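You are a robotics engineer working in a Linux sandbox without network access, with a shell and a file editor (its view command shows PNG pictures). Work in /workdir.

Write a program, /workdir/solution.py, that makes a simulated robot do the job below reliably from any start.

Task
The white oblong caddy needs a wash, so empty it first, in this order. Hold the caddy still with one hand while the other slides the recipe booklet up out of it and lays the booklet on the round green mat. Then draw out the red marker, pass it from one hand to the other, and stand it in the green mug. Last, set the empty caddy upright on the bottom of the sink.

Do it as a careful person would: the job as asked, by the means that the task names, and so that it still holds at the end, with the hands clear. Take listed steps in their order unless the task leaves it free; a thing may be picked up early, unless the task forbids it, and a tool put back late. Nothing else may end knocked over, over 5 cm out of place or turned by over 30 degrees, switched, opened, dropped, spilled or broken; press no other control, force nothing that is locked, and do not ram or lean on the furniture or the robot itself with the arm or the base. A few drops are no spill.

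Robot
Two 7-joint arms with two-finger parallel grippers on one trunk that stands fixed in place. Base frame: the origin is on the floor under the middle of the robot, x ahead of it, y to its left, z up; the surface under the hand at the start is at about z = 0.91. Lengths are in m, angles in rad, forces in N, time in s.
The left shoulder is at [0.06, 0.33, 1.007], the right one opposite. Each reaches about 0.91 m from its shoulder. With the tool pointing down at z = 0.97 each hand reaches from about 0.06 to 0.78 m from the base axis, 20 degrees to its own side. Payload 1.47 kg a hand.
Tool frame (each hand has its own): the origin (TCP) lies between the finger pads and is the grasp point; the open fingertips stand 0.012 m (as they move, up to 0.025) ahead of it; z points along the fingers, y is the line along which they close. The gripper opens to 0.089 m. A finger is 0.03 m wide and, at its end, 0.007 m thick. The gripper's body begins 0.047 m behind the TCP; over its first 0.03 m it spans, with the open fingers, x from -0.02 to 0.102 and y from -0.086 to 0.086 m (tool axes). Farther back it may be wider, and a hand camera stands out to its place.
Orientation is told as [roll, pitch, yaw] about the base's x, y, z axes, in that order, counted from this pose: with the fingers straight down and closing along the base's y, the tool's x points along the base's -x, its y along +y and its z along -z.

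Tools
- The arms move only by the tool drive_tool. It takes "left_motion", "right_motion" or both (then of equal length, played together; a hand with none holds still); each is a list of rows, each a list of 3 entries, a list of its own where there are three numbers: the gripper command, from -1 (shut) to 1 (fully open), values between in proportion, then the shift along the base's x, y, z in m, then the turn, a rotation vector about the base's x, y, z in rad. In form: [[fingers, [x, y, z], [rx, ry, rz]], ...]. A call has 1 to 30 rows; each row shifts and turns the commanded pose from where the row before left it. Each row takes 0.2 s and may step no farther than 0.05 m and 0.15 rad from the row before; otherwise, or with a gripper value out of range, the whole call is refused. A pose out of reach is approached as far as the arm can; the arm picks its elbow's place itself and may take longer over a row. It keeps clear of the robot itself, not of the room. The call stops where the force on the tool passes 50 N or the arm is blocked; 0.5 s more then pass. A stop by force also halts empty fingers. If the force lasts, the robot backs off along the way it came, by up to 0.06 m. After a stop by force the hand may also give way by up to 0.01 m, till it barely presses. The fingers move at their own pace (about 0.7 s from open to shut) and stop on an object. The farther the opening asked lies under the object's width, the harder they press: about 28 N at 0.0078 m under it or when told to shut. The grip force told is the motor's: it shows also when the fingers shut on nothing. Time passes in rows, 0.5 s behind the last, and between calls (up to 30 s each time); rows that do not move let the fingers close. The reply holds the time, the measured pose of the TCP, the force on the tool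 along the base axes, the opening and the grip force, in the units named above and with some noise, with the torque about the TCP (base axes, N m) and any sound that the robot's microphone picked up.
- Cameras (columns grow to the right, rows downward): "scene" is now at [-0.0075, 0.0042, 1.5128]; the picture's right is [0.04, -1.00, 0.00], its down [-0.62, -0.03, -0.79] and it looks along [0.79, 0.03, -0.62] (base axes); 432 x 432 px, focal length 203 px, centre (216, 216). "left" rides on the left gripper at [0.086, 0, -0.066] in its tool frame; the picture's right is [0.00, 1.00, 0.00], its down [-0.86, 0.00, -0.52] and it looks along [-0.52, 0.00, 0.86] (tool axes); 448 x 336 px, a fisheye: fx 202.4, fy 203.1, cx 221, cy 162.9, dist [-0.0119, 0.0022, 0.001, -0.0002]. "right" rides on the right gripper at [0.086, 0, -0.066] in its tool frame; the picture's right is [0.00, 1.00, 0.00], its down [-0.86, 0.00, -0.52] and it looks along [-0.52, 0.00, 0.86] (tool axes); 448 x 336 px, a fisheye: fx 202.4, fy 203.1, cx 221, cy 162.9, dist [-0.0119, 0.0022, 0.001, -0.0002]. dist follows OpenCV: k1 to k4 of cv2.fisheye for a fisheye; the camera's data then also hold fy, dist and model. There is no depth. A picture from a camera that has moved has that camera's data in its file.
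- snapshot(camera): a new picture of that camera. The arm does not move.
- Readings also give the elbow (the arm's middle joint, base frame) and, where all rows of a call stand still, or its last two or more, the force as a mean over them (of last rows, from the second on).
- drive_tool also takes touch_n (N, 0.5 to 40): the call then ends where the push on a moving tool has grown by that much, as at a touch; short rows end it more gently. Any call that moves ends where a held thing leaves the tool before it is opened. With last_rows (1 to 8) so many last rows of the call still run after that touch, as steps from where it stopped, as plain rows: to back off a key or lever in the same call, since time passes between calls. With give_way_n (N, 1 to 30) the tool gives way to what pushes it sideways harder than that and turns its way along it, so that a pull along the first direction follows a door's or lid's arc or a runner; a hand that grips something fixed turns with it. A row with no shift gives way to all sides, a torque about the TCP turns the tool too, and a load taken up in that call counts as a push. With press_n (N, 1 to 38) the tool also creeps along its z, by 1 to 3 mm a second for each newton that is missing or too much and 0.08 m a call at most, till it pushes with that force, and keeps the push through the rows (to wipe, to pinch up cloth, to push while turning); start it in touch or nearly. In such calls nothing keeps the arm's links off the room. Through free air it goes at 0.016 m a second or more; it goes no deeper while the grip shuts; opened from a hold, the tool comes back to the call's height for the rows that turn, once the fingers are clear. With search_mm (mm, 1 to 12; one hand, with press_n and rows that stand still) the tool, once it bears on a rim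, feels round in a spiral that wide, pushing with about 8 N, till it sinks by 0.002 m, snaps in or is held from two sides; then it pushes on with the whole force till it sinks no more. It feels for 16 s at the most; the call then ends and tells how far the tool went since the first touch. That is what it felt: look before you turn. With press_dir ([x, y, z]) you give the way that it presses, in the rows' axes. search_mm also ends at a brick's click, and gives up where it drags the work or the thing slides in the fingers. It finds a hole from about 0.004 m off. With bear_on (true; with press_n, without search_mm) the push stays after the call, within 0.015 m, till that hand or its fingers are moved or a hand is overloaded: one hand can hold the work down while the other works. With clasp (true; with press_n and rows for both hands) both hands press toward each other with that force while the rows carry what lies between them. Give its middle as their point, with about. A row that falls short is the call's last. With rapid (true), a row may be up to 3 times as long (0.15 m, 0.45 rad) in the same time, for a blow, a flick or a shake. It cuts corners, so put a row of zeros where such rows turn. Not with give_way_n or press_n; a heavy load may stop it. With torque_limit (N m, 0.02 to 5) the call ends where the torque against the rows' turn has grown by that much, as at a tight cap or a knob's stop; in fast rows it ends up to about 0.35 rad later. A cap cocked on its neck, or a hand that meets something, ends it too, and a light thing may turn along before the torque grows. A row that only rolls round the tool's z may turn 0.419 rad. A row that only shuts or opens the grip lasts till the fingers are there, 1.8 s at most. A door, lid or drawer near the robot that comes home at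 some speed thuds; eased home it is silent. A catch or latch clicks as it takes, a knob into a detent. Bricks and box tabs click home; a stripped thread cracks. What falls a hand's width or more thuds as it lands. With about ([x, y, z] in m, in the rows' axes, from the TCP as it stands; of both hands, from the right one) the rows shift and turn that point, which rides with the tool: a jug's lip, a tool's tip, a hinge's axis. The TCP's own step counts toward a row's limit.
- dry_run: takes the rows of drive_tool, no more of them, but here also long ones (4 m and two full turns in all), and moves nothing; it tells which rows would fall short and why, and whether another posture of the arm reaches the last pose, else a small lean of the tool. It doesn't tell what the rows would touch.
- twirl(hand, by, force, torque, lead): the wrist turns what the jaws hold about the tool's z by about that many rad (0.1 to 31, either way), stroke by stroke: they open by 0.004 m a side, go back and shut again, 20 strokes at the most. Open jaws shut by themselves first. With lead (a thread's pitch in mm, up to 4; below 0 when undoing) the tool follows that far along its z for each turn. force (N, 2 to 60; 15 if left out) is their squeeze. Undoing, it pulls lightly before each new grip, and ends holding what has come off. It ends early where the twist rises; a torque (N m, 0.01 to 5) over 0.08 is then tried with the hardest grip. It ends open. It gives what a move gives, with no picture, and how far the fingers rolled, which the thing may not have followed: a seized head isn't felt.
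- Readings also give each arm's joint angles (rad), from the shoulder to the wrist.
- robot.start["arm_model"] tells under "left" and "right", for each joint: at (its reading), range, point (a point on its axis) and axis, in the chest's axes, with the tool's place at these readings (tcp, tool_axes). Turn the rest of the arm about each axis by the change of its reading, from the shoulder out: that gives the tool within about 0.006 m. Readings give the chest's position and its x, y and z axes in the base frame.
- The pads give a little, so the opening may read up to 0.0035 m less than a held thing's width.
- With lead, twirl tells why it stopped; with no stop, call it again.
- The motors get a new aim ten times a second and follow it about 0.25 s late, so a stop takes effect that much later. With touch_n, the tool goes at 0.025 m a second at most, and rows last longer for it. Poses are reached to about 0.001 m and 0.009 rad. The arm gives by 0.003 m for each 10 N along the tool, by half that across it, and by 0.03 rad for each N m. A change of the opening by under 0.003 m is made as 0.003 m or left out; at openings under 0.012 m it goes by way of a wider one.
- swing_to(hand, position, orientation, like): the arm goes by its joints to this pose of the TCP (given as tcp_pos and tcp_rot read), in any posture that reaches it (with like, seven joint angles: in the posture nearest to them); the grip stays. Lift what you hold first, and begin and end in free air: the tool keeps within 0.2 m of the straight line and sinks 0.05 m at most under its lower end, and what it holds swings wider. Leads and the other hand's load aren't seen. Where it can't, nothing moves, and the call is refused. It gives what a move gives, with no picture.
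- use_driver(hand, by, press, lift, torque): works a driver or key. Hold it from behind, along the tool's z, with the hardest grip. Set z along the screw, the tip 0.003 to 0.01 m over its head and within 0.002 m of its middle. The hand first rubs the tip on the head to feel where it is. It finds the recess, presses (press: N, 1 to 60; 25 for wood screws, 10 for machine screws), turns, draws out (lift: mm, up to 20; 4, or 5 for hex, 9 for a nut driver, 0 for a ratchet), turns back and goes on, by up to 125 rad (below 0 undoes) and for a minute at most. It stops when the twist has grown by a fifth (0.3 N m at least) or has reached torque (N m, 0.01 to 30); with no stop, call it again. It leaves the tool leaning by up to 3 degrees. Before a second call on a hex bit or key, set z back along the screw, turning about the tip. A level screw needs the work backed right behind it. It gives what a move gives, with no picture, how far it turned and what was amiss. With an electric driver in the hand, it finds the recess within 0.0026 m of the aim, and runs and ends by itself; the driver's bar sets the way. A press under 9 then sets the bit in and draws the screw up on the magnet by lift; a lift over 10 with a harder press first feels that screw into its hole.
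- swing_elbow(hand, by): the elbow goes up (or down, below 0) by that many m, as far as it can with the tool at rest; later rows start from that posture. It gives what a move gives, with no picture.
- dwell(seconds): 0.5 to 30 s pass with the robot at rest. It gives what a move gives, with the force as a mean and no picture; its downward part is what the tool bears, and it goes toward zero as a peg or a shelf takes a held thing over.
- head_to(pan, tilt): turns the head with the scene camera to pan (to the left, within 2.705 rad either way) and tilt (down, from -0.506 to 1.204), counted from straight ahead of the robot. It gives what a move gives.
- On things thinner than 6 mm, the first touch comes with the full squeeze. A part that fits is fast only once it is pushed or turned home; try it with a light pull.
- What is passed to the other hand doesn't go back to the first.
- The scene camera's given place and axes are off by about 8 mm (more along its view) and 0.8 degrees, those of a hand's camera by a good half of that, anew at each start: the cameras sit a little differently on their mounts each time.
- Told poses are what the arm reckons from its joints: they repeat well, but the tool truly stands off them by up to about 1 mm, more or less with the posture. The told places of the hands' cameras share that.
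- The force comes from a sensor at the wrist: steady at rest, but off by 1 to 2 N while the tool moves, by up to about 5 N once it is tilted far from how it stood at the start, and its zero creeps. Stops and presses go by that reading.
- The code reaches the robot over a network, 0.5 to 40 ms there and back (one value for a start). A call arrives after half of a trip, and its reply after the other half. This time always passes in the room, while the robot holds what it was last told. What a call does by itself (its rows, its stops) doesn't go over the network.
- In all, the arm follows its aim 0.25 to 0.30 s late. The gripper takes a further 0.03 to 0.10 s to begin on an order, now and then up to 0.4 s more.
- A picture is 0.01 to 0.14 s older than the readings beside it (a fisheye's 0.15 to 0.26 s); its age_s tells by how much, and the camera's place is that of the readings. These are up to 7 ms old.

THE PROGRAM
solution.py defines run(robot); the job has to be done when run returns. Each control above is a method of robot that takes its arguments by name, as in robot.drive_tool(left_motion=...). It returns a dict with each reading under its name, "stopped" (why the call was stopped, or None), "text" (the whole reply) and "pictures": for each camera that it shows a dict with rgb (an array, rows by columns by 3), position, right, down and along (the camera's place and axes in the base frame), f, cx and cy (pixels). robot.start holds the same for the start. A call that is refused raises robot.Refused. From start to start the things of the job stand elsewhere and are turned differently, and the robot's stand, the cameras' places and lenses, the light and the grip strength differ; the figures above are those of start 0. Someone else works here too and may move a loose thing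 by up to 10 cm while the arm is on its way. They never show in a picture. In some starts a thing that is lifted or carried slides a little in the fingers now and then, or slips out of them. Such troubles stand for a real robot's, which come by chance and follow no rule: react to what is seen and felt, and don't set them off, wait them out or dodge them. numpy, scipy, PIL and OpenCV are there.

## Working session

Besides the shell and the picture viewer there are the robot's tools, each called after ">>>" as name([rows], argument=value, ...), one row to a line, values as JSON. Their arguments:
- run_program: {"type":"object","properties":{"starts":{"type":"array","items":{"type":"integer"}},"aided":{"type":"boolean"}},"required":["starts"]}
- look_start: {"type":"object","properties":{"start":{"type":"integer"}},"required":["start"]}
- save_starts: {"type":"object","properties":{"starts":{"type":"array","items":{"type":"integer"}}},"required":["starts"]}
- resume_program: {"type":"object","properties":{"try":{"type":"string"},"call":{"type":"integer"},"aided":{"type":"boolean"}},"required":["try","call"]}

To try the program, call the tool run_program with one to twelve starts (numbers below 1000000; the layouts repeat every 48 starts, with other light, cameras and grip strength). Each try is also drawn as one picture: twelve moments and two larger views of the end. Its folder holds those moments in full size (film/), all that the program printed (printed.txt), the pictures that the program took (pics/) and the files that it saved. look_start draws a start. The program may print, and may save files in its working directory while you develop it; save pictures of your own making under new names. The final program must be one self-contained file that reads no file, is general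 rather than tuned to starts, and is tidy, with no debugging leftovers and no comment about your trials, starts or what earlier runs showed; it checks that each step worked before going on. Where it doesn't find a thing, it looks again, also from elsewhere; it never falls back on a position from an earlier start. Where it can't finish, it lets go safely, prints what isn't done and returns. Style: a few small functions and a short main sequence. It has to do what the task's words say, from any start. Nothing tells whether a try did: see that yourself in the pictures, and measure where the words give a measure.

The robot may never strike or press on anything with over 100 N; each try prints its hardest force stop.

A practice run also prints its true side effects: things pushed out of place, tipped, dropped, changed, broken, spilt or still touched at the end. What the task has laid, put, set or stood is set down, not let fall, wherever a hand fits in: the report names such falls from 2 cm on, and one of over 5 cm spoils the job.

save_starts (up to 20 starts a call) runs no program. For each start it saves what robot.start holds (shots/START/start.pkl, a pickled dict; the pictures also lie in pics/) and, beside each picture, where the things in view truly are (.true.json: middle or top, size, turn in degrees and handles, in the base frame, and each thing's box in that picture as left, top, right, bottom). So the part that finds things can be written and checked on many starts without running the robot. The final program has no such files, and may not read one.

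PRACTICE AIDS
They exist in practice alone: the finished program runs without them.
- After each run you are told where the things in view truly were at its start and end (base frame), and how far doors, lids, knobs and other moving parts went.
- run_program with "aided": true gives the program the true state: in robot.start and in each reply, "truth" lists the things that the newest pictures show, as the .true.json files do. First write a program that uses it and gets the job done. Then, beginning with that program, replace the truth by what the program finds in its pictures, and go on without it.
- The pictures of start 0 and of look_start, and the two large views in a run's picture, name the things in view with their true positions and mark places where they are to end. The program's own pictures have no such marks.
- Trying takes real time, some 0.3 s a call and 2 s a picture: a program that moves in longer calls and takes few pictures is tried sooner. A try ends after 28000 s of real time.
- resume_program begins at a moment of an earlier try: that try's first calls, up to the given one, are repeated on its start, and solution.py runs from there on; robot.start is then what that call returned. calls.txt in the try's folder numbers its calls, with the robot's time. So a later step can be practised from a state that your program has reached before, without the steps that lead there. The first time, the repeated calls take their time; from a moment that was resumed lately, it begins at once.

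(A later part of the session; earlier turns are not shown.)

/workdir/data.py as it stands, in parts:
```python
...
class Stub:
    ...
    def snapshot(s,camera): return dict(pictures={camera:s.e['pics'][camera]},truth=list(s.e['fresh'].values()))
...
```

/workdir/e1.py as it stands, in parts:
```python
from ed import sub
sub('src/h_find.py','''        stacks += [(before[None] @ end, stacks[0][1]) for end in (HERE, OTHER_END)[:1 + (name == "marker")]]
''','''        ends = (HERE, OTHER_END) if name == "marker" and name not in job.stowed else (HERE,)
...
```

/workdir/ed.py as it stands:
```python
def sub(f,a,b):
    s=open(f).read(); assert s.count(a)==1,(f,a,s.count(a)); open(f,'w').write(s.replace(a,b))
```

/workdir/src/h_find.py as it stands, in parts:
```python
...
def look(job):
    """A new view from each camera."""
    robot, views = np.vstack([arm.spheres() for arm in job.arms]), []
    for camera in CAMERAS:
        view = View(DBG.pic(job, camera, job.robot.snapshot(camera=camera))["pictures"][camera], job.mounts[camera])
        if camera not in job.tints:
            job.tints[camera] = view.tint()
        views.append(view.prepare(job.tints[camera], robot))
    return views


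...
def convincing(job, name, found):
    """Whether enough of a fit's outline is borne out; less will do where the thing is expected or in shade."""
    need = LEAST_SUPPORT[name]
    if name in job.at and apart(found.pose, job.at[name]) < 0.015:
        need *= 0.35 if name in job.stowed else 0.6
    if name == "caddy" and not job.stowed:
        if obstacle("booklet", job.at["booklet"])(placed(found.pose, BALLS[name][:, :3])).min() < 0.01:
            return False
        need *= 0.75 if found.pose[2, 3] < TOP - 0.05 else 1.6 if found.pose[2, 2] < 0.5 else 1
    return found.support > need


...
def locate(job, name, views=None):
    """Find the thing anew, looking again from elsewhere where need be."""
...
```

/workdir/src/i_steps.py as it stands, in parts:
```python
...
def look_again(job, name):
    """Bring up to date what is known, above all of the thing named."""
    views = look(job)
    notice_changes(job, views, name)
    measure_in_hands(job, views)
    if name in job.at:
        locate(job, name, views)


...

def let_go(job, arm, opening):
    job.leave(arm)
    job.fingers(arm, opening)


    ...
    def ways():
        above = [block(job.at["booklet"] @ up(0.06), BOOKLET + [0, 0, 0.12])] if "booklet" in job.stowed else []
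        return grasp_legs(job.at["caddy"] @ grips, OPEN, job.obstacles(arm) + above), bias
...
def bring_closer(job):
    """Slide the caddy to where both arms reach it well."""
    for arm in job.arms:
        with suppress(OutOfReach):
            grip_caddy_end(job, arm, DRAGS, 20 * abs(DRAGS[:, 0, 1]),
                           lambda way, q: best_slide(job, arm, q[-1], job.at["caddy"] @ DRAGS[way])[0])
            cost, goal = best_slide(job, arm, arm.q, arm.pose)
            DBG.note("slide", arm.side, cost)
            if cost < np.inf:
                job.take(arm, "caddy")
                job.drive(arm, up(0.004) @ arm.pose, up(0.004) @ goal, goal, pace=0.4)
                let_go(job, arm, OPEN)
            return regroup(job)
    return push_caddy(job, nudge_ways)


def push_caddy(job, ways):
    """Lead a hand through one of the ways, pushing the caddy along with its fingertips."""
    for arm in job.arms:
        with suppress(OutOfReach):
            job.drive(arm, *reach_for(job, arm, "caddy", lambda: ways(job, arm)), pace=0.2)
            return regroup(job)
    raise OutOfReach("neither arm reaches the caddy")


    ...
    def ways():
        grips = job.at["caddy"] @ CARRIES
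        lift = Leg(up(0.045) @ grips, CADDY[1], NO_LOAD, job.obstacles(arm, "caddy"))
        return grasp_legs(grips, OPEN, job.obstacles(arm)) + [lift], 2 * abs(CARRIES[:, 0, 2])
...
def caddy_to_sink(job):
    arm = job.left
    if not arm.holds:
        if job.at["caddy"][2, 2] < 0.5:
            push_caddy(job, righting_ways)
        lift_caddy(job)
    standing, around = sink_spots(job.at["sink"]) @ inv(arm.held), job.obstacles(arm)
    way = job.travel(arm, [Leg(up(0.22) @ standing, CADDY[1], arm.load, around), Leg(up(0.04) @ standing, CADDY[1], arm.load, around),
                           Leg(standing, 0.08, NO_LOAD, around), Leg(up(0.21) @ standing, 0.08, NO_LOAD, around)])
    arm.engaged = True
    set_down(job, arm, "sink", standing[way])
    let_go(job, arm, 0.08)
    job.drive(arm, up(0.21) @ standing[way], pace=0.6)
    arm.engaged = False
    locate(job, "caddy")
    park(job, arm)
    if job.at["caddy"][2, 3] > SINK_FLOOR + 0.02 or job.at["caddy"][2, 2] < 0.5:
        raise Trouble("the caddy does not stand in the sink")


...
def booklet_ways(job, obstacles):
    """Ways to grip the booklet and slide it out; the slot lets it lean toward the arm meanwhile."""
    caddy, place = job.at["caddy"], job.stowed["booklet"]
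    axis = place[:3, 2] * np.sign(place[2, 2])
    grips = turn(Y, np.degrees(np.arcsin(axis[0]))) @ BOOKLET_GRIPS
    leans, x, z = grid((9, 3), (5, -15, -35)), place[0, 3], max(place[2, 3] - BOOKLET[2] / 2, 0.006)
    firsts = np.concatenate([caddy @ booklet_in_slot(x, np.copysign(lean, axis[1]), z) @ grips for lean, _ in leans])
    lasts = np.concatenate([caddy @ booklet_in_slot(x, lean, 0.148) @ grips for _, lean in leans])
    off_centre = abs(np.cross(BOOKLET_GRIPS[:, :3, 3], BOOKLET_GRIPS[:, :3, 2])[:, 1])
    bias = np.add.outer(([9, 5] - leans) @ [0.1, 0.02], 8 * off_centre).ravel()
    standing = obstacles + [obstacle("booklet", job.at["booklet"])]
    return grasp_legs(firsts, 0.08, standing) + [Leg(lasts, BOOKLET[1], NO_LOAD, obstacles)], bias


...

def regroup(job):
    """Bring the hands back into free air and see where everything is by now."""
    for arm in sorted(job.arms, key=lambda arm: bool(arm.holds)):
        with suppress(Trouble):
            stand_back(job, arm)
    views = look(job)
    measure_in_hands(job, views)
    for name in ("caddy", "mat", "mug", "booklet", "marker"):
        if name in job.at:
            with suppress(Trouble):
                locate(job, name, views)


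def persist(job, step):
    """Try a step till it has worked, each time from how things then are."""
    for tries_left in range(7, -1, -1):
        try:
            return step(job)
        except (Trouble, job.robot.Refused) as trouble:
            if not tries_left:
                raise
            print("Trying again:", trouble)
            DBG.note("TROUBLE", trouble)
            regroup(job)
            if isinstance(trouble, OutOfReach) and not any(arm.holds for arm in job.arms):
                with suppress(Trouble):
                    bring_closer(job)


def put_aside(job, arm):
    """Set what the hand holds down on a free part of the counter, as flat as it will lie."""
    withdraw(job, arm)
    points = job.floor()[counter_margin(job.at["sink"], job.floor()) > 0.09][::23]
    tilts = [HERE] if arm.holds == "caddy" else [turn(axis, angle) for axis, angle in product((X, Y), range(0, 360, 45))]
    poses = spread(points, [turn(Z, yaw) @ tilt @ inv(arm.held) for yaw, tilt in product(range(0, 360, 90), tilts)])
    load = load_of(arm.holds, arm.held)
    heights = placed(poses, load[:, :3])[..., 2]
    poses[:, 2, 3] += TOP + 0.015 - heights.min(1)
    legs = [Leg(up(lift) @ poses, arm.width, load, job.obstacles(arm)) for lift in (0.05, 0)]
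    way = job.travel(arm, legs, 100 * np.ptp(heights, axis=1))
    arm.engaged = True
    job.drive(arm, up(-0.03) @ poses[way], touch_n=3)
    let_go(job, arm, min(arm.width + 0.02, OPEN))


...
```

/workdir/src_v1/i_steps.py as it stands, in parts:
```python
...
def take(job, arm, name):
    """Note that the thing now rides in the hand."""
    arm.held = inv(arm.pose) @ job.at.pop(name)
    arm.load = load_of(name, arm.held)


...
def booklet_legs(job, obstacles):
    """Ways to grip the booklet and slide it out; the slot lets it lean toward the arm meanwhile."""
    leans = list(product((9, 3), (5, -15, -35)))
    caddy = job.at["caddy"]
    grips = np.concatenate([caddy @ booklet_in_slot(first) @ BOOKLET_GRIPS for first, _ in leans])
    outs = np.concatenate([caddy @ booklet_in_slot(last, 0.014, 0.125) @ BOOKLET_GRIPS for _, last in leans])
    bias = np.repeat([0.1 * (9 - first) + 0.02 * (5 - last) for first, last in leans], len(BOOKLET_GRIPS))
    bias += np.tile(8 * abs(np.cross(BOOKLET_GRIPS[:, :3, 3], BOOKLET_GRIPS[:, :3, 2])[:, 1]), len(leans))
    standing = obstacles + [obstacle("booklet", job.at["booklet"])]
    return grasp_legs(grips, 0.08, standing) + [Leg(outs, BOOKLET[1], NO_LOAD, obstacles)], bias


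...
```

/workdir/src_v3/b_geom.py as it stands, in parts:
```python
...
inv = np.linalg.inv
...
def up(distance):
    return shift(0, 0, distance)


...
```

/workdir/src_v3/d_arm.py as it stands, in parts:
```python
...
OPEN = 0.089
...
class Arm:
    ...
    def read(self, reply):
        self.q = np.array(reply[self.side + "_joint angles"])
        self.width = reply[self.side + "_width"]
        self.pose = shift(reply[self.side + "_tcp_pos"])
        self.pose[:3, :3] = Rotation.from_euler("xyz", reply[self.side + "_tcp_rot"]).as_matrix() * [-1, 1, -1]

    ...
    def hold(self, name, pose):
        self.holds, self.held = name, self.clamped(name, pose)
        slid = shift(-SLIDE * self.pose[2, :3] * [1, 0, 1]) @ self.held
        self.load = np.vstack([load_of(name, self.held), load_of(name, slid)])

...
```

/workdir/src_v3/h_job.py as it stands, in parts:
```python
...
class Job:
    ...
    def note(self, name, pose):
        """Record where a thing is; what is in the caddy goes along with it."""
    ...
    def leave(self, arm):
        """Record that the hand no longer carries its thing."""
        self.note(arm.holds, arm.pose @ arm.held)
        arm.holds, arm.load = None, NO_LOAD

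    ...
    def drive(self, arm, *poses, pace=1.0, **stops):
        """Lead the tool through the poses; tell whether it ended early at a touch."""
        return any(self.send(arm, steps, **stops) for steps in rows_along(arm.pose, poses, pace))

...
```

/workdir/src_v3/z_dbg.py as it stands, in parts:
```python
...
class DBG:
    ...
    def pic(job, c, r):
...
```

```bash
cd /workdir; python3 summ.py 019 | cut -c1-230
```

```text
019_start160 plans l23 r10 l17 r16 r10 | 3 off30 5 red2.3 1
     L1 TROUBLE the left arm finds no free way  <9.3 r n=10  p=[0.3616, -0.2476, 1.288] w=0.0887 F=[0.0, 0.0, 0.3] q=[0.9, -0.7, -0.6, 1.7, 0.1, 1.7, -2.1]>
     L3 MOVED white recipe caddy [0.756, -0.047, 0.957] 87.0 -> [0.742, -0.083, 0.957] 98.0
     L4 TROUBLE the left arm finds no free way  <54.0 r n=2  p=[0.3614, -0.2471, 1.2881] w=0.0887 F=[0.0, 0.0, 0.3] q=[1.0, -0.7, -0.6, 1.7, 0.1, 1.7, -2.1]>
     L6 MOVED white recipe caddy [0.742, -0.083, 0.957] 99.0 -> [0.754, -0.086, 0.957] 104.0
     L13 TROUBLE the marker slipped out of the left hand  <225.9 l n=13  p=[0.3902, -0.0061, 1.1098] w=0.0 F=[-0.4, -0.5, 0.1] q=[1.2, -0.0, -0.4, 1.7, -0.0, 1.5, 0.1] STOP stoppe>
019_start177 plans r9 l15 r14 | -5 off10 3 red2.9 4
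019_start192 plans r11 l15 r14 | -4 off6 2 red2.4 0
     L1 TROUBLE the left arm finds no free way  <6.6 r n=4  p=[0.3132, -0.2204, 1.3068] w=0.0888 F=[-0.4, 0.1, -0.3] q=[1.3, -0.6, -0.4, 1.5, -0.2, 2.0, -2.5]>
019_start193 plans r10 l16 r14 r10 | -6 off8 0 red2.9 0
     L11 MOVED white recipe caddy [0.457, 0.006, 0.957] 119.0 -> [0.519, -0.047, 0.957] 120.0
019_start194 plans r16 l19 r17 r12 | -6 off17 1 red2.7 1
019_start195 plans r16 l15 r13 r9 | 2 off16 1 red3.0 0
     L7 TROUBLE the marker slipped out of the left hand  <127.0 l n=13  p=[0.2747, 0.0362, 1.1339] w=0.0 F=[0.2, -0.2, -0.1] q=[1.0, -0.3, -0.1, 1.9, 0.0, 1.6, 0.8] STOP stopped >
019_start196 plans r36 r11 l16 r16 r9 | -4 off7 -4 red3.0 4
     L3 TROUBLE the booklet slipped out of the right hand  <52.6 r n=13  p=[0.3864, -0.0386, 1.2017] w=0.0 F=[0.0, 0.0, -0.1] q=[1.1, 0.1, -0.4, 1.3, 0.0, 1.9, -1.7] STOP stopped i>
     L11 found marker 0 554:1.98 603:1.88 [ 0.433 -0.02   1.168] err [ 5. -6. 11. 12.]
019_start198 plans r10 l16 r15 r10 | -7 off9 -1 red2.2 0
019_start199 plans r10 l17 r16 r12 | -6 off7 -2 red1.7 7
     L1 TROUBLE the left arm finds no free way  <8.3 r n=11  p=[0.3616, -0.2482, 1.2878] w=0.0889 F=[0.2, 0.4, -0.9] q=[0.7, -0.6, -0.5, 1.7, 0.2, 1.7, -2.2]>
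     L9 found booklet 0.14 336:1.05 335:1.05 187:0.59 [ 0.73  -0.352  0.923] err [-11.   1.   4.  -0.]
019_start200 plans r12 l17 r16 r10 | -2 off15 2 red3.0 0
     L6 TROUBLE the left arm finds no free way  <91.2 l n=17  p=[0.3404, 0.2471, 1.2696] w=0.0885 F=[0.2, 1.7, 0.4] q=[0.3, -0.9, -0.3, 2.2, 0.6, 1.3, -1.8]>
019_start201 plans r12 l17 r15 r11 | -1 off18 -3 red2.7 2
     L1 TROUBLE the left arm finds no free way  <8.1 r n=5  p=[0.3133, -0.221, 1.3063] w=0.0887 F=[-0.2, 0.2, 0.2] q=[1.2, -0.6, -0.4, 1.5, -0.2, 2.0, -2.5]>
019_start208 plans l23 r10 l15 r15 r10 | 7 off31 1 red2.5 8
     L1 TROUBLE the left arm finds no free way  <6.6 r n=4  p=[0.3134, -0.2206, 1.3067] w=0.0888 F=[0.1, 0.5, 0.7] q=[1.3, -0.6, -0.4, 1.5, -0.3, 2.0, -2.4]>
     L3 MOVED white recipe caddy [0.756, -0.047, 0.957] 87.0 -> [0.741, -0.083, 0.957] 97.0
     L4 TROUBLE the left arm finds no free way  <54.6 r n=2  p=[0.3133, -0.2218, 1.3066] w=0.0888 F=[-0.2, 0.7, 0.7] q=[1.3, -0.6, -0.4, 1.5, -0.3, 2.0, -2.5]>
     L6 MOVED white recipe caddy [0.741, -0.084, 0.957] 97.0 -> [0.751, -0.087, 0.957] 102.0
     L18 TROUBLE the caddy slipped out of the left hand  <307.1 l n=17  p=[0.4363, -0.0653, 1.0411] w=0.0 F=[0.0, -0.4, -0.2] q=[1.0, 0.2, -0.2, 1.6, 0.0, 1.4, -0.4] STOP stopped>
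```

```bash
cd /workdir; for b in $(ls runs | cut -c1-3 | sort -u); do n=$(ls -d runs/${b}_* | wc -l); d=$(cat runs/${b}_*/dbg.txt 2>/dev/null | grep -c "# DROP"); echo -n "$b:n=$n,drops=$d  "; done; echo; for f in runs/*/dbg.txt; do if ! grep -q "# DROP" $f; then grep -B1 "TROUBLE.*slipped" $f | grep -v "^--" | paste - - | sed "s|^|$(dirname $f | cut -c6-) |" | sed 's/F=.*TROUBLE//' ; fi; done
```

```text
002:n=1,drops=0  005:n=1,drops=0  006:n=1,drops=0  007:n=1,drops=0  008:n=1,drops=0  009:n=12,drops=0  010:n=4,drops=0  011:n=12,drops=0  012:n=12,drops=0  013:n=8,drops=9  014:n=12,drops=0  015:n=6,drops=5  016:n=12,drops=0  017:n=6,drops=0  018:n=12,drops=0  019:n=12,drops=0  
010_start21  226.2 l n=19  p=[0.399, -0.0384, 1.0733] w=0.0  the caddy slipped out of the left hand
012_start63   65.3 r n=19  p=[0.5405, -0.2017, 1.1487] w=0.0  the booklet slipped out of the right hand
012_start73   99.8 r n=18  p=[0.4765, -0.3221, 1.1698] w=0.0  the booklet slipped out of the right hand
014_start130  228.1 l n=28  p=[0.5126, 0.1426, 1.0399] w=0.0  the caddy slipped out of the left hand
015_start53  214.0 l n=15  p=[0.5203, 0.1984, 1.0284] w=0.0  the caddy slipped out of the left hand
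016_start145  197.8 l n=15  p=[0.597, 0.175, 1.0225] w=0.0  the caddy slipped out of the left hand
019_start160  225.9 l n=13  p=[0.3902, -0.0061, 1.1098] w=0.0  the marker slipped out of the left hand
019_start195  127.0 l n=13  p=[0.2747, 0.0362, 1.1339] w=0.0  the marker slipped out of the left hand
019_start196   52.6 r n=13  p=[0.3864, -0.0386, 1.2017] w=0.0  the booklet slipped out of the right hand
019_start208  307.1 l n=17  p=[0.4363, -0.0653, 1.0411] w=0.0  the caddy slipped out of the left hand
```

```bash
cd /workdir; for r in 012_start63 012_start73 019_start196; do echo == $r; grep -B9 -A16 "TROUBLE.*slipped" runs/$r/dbg.txt | cut -c1-150; done
```

```text
== 012_start63
   found booklet 0.14 162:0.58 141:0.36 156:0.57 [ 0.532 -0.045  1.016] err [-1. -4. -1. -2.]
   # reach booklet 0.0046 [0.79977561]
  51.6 r n=2  p=[0.489, -0.0488, 1.1717] w=0.08 F=[0.6, -0.5, 0.3] q=[1.0, -0.1, -0.4, 1.6, -0.1, 1.3, -2.1]  
  54.8 r n=4 {'touch_n': 6} p=[0.5039, -0.0437, 1.1089] w=0.08 F=[1.0, -0.5, 0.3] q=[1.0, -0.0, -0.4, 1.8, -0.1, 1.2, -2.1]  
  56.1 r n=1  p=[0.5046, -0.0433, 1.109] w=0.006 F=[1.0, -0.6, 0.7] q=[1.0, -0.0, -0.4, 1.8, -0.1, 1.2, -2.1]  
  59.0 r n=12  p=[0.5058, -0.0403, 1.2294] w=0.006 F=[0.4, -0.4, -0.6] q=[0.9, 0.2, -0.4, 1.1, -0.1, 1.6, -2.2]  
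   # ways 122 122 7.5
   # plan right 23 8.7
  65.3 r n=19  p=[0.5405, -0.2017, 1.1487] w=0.0 F=[0.8, -0.5, -0.2] q=[0.6, 0.2, -0.7, 1.3, 0.5, 1.8, -1.3] STOP stopped in row 18 (right hand): the 
   # TROUBLE the booklet slipped out of the right hand
  66.5 l n=1  p=[0.4737, 0.0064, 0.9905] w=0.0824 F=[0.2, -1.0, -1.3] q=[0.3, -0.2, 0.3, 2.4, -1.4, 0.2, -1.6]  
  68.4 l n=7  p=[0.4229, 0.0251, 1.0352] w=0.0828 F=[0.1, -0.6, -1.6] q=[0.5, -0.4, 0.2, 2.6, -0.9, 0.2, -2.0]  
   # ways 80 80 0.7
   # plan left 1 1.1
  74.0 l n=19  p=[0.3077, 0.2381, 1.2953] w=0.0888 F=[-0.3, -1.1, -0.6] q=[0.8, -0.9, -0.4, 1.9, 0.2, 1.6, -2.1]  
  75.1 r n=1  p=[0.5403, -0.2012, 1.1487] w=0.0248 F=[0.8, -0.4, -0.4] q=[0.6, 0.2, -0.7, 1.3, 0.5, 1.8, -1.3]  
  77.1 r n=7  p=[0.5505, -0.2219, 1.2151] w=0.0248 F=[0.5, -0.6, -0.2] q=[0.4, 0.5, -0.6, 0.8, 0.6, 2.1, -1.3]  
   # ways 81 81 0.7
   # plan right 19 1.3
  83.1 r n=21  p=[0.3607, -0.2465, 1.2878] w=0.0888 F=[2.5, -0.9, -0.1] q=[0.6, -0.6, -0.4, 1.7, 0.3, 1.7, -2.3]  
   look 4 regroup
   found caddy 0.14 261:0.34 260:0.34 [ 0.529 -0.017  0.91 ] err [-1. -2.  0.  0.]
   found mat 0.14 320:0.98 319:0.98 [ 0.589 -0.353  0.91 ] err [-3. -3.]
   found mug 0.14 153:0.47 153:0.47 [ 0.765 -0.096  0.91 ] err [-4. -3.]
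   found booklet 0.14 29:0.37 40:0.27 -60:0.06 [ 0.556 -0.009  0.922] err [  25.   90. -146.   37.]
   # ways 205 205 -14.3
== 012_start73
  87.0 r n=21  p=[0.3391, -0.2579, 1.2706] w=0.006 F=[0.0, 0.2, -0.5] q=[0.8, -1.2, -0.5, 2.2, 0.0, 1.2, -1.3]  
   look 5 regroup
   found caddy 0.14 336:0.38 337:0.38 [ 0.539 -0.046  0.91 ] err [ 0. -1. -0.  0.]
   found mat 0.14 182:0.77 182:0.77 [ 0.671 -0.302  0.91 ] err [-1. -2.]
   found mug 0.14 137:0.47 137:0.47 [ 0.893 -0.203  0.91 ] err [ 5. -1.]
   found marker 0.14 133:0.67 102:0.74 133:0.67 [0.586 0.009 1.033] err [ 1. -1.  2.  2.]
   # ways 58 58 7.5
   # plan right 11 9.0
  99.8 r n=18  p=[0.4765, -0.3221, 1.1698] w=0.0 F=[0.0, 0.2, 0.5] q=[0.6, -0.6, -0.6, 2.1, 0.1, 1.1, -0.5] STOP stopped in row 16 (right hand): the h
   # TROUBLE the booklet slipped out of the right hand
   # ways 78 78 0.1
   # plan left 17 0.3
 102.0 l n=2  p=[0.3614, 0.236, 1.2879] w=0.0888 F=[-0.1, 0.3, 0.1] q=[0.5, -0.6, -0.4, 1.8, 0.4, 1.7, -2.4]  
 103.2 r n=1  p=[0.4766, -0.3223, 1.1698] w=0.0248 F=[-0.2, -0.1, 0.2] q=[0.6, -0.6, -0.6, 2.1, 0.1, 1.1, -0.5]  
 105.2 r n=7  p=[0.4499, -0.3497, 1.2284] w=0.0248 F=[0.1, -0.1, 0.0] q=[0.6, -0.6, -0.6, 1.9, 0.1, 1.3, -0.5]  
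   # ways 85 85 0.6
   # plan right 3 0.7
 111.7 r n=24  p=[0.3073, -0.2482, 1.2955] w=0.0888 F=[0.1, 0.0, 0.1] q=[1.2, -1.0, -0.4, 1.8, -0.1, 1.7, -1.8]  
   look 6 regroup
   found caddy 0.14 396:0.43 395:0.43 [ 0.54  -0.046  0.91 ] err [ 1. -1.  0. -0.]
   found mat 0.14 200:0.64 200:0.64 [ 0.671 -0.302  0.91 ] err [-1. -2.]
   found mug 0.14 134:0.47 134:0.47 [ 0.893 -0.203  0.91 ] err [ 5. -1.]
   found booklet 0.14 329:0.96 -59:0.06 [ 0.569 -0.294  0.919] err [-1.  1.  1. -4.]
   found marker 0.14 156:0.78 132:0.83 156:0.78 [0.587 0.009 1.032] err None
   # ways 86 86 0.1
   # plan right 3 0.2
== 019_start196
   # check mat 426 0.64
   # check mug 505 0.61
   # check caddy 2135 0.51
   found booklet 0.14 235:0.74 235:0.74 222:0.71 [ 0.382 -0.043  1.017] err [ 1. -0. -0. -0.]
   # reach booklet 0.0006 [1.14566601]
  45.8 r n=2  p=[0.3948, -0.0296, 1.1547] w=0.0799 F=[-0.1, -0.1, 0.6] q=[1.2, 0.1, -0.5, 1.4, 0.0, 1.8, -1.7]  
  48.9 r n=4 {'touch_n': 6} p=[0.3883, -0.0375, 1.0905] w=0.0799 F=[-0.1, -0.4, 0.4] q=[1.2, 0.0, -0.5, 1.6, -0.0, 1.6, -1.7]  
  50.2 r n=1  p=[0.3882, -0.0375, 1.0905] w=0.0059 F=[-0.2, -0.5, 0.5] q=[1.2, 0.0, -0.5, 1.6, -0.0, 1.6, -1.7]  
  52.6 r n=13  p=[0.3864, -0.0386, 1.2017] w=0.0 F=[0.0, 0.0, -0.1] q=[1.1, 0.1, -0.4, 1.3, 0.0, 1.9, -1.7] STOP stopped in row 10 (right hand): the h
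   # TROUBLE the booklet slipped out of the right hand
  53.5 l n=1  p=[0.3293, -0.0291, 0.9899] w=0.0824 F=[0.2, -0.1, 0.5] q=[0.6, -0.5, 0.3, 2.7, -0.2, 0.2, -2.7]  
  55.5 l n=7  p=[0.2936, 0.0017, 1.0424] w=0.0828 F=[0.2, 0.0, 0.4] q=[0.8, -0.7, 0.2, 2.8, -0.2, 0.4, -2.7]  
   # ways 80 80 0.7
   # plan left 1 1.4
  60.3 l n=18  p=[0.3078, 0.2376, 1.2955] w=0.0884 F=[0.0, 0.3, 0.4] q=[0.7, -0.8, -0.4, 1.9, 0.3, 1.6, -2.2]  
  61.2 r n=1  p=[0.3862, -0.0386, 1.2018] w=0.0248 F=[0.0, -0.1, 0.3] q=[1.1, 0.1, -0.4, 1.2, 0.0, 1.9, -1.7]  
  63.2 r n=7  p=[0.391, -0.0343, 1.2697] w=0.0248 F=[0.6, 0.0, -0.5] q=[0.8, 0.5, -0.4, 0.3, 0.2, 2.4, -1.8]  
   # ways 74 74 0.8
   # plan right 27 36.0
  68.8 r n=20  p=[0.3614, -0.3038, 1.2901] w=0.0887 F=[-0.3, -0.2, -0.9] q=[-0.0, -0.4, -0.3, 1.6, 0.6, 2.0, -2.7]  
   look 4 regroup
   found caddy 0.14 384:0.38 384:0.38 379:0.38 [ 0.376 -0.07   0.91 ] err [ 1. -1. -0.  1.]
   found mat 0.14 365:0.99 365:0.99 344:0.92 [ 0.604 -0.302  0.91 ] err [ 5. -2.]
   found mug 0.14 200:0.50 200:0.50 200:0.50 [ 0.567 -0.031  0.91 ] err [ 3. -1.]
   found booklet 0.14 130:0.65 35:0.24 -19:0.15 -23:0.13 [ 0.364 -0.062  1.017] err [1. 0. 1. 1.]
   found marker 0.14 137:0.63 109:0.63 137:0.63 137:0.63 [ 0.422 -0.126  1.033] err [ 0. -2.  1.  1.]
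```

View /workdir/runs/019_start160/film.png

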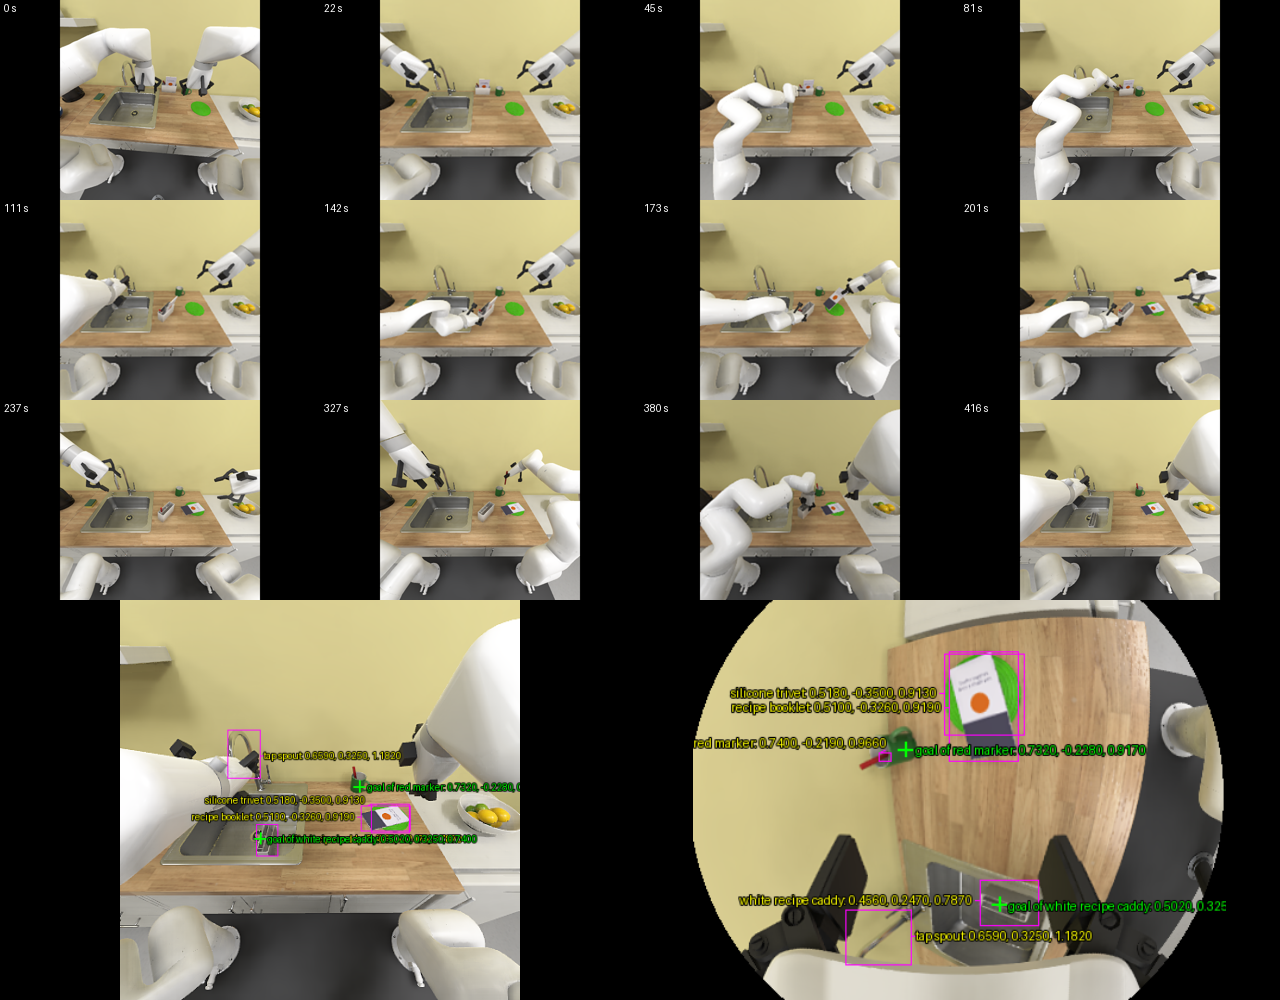

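```bash
cd /workdir; cat > /tmp/e.py <<'EOF'
from ed import sub
f='src/h_find.py'
sub(f,'''    if name == "caddy" and not job.stowed:
''','''    if name == "caddy" and "booklet" in job.at.keys() - job.stowed.keys():
''')
f='src/i_steps.py'
sub(f,'''            if cost < np.inf:
                job.take(arm, "caddy")
                job.drive(arm, up(0.004) @ arm.pose, up(0.004) @ goal, goal, pace=0.4)
                let_go(job, arm, OPEN)
            return regroup(job)
    return push_caddy(job, nudge_ways)
''','''            if cost < np.inf:
                arm.hold("caddy", job.at["caddy"])
                try:
                    job.drive(arm, up(0.004) @ arm.pose, up(0.004) @ goal, goal, pace=0.4)
                finally:
                    let_go(job, arm, OPEN)
            return
    push_caddy(job, nudge_ways)
''')
sub(f,'''def let_go(job, arm, opening):
    job.leave(arm)
''','''def let_go(job, arm, opening):
    if arm.holds:
        job.leave(arm)
''')
sub(f,'''lambda: ways(job, arm)), pace=0.2)
            return regroup(job)
''','''lambda: ways(job, arm)), pace=0.2)
            return
''')
sub(f,'''            push_caddy(job, righting_ways)
''','''            push_caddy(job, righting_ways)
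            regroup(job)
''')
sub(f,'''    caddy, place = job.at["caddy"], job.stowed["booklet"]
''','''    caddy = job.at["caddy"]
    place = inv(caddy) @ job.at["booklet"]
''')
sub(f,'''        if name in job.at:
            with suppress(Trouble):
                locate(job, name, views)''','''        if name in job.at and "caddy" in job.at:
            with suppress(Trouble):
                locate(job, name, views)''')
s=open(f).read();a=s.index('    for tries_left in');b=s.index('def put_aside')
s=s[:a]+'''    for _ in range(RETRIES):
        try:
            return step(job)
        except (Trouble, job.robot.Refused) as trouble:
            print("Trying again:", trouble)
            DBG.note("TROUBLE", trouble)
            regroup(job)
            if isinstance(trouble, OutOfReach) and "caddy" in job.at and not any(arm.holds for arm in job.arms):
                with suppress(Trouble):
                    bring_closer(job)
                regroup(job)
    return step(job)


'''+s[b:]
s=s.replace('''the job

def regroup''','''the job

RETRIES = 7


def regroup''')
open(f,'w').write(s)
EOF
python3 - < /tmp/e.py
cat > final.py <<'EOF'
import re,ast
parts="a_head b_geom c_things d_arm e_plan f_ways g_see h_find h_job i_steps".split()
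s="".join(open(f"src/{p}.py").read() for p in parts)
s=s.replace('DBG.pic(job, camera, job.robot.snapshot(camera=camera))','job.robot.snapshot(camera=camera)')
s="".join(l for l in s.splitlines(True) if not l.lstrip().startswith("DBG."))
s=s.rstrip()+"\n"
assert "DBG" not in s; ast.parse(s)
open("clean.py","w").write(s)
for i,l in enumerate(s.splitlines(),1):
    if len(l)>120: print(i,len(l),l.strip()[:70])
print(len(s.splitlines()),"lines")
EOF
./build.sh; python3 final.py; python3 -c "import pyflakes" 
```

```text
419 122 NUDGES = both_rolls(shift(end * 0.102, 0, 0.045) @ turn(X, tilt) @ tur
620 127 step, shade = np.einsum("nmk,nk->mn", self.sample(self.slope(colour, b
682 128 for x, z, angle in product(np.arange(-0.03, 0.04, 0.015), np.arange(-0
733 130 standing, lying = {"caddy": (SWIVELS, PIVOTS), "booklet": (LEANS, LIES
768 125 return fit(views, shape_of(job, name, poses[0]), poses, ease * freedom
809 129 watch(job, arm, grid((0.22, 0.28), (0.24 * arm.sign, 0.31 * arm.sign),
816 121 seen, borne = np.sum([view.match(shape_of(job, name, None), job.at[nam
839 129 job.mounts[arm.side] = mount_error(view, finger_shape(arm.width), arm.
844 127 scene = sum((moved(inv(middle) @ job.at[name], shape_of(job, name, Non
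1061 121 Leg(up(0.004) @ moves @ grip, CADDY[1], load, around), Leg(moves @ gri
1098 136 pushes = [Leg(stepped(caddy @ NUDGES, step), 0.014, NO_LOAD, around) f
1108 137 return [Leg(caddy @ up(0.05) @ HOOKS, 0.045, NO_LOAD, job.obstacles(ar
1141 134 way = job.travel(arm, [Leg(up(0.22) @ standing, CADDY[1], arm.load, ar
1188 123 swing = [let_down(standing, felt, max(felt, far_edge(arm.held) + 0.016
1223 122 return grasp_legs(grips, 0.045, job.obstacles(arm), 0.05) + [out], 200
1228 122 return [Leg(up(0.1) @ standing @ back(0.075), 0.014, load, obstacles),
1229 121 Leg(up(0.004) @ standing, 0.014, NO_LOAD, obstacles), Leg(standing @ b
1236 126 kinds = np.array([on_marker(0, depth, lean, 0.011) for depth, lean in 
1252 126 close_on(job, taker, "marker", reach_for(job, taker, "marker", lambda:
1318 121 tilts = [HERE] if arm.holds == "caddy" else [turn(axis, angle) for axi
1344 linesTraceback (most recent call last):
  File "<string>", line 1, in <module>
    import pyflakes
ModuleNotFoundError: No module named 'pyflakes'
```

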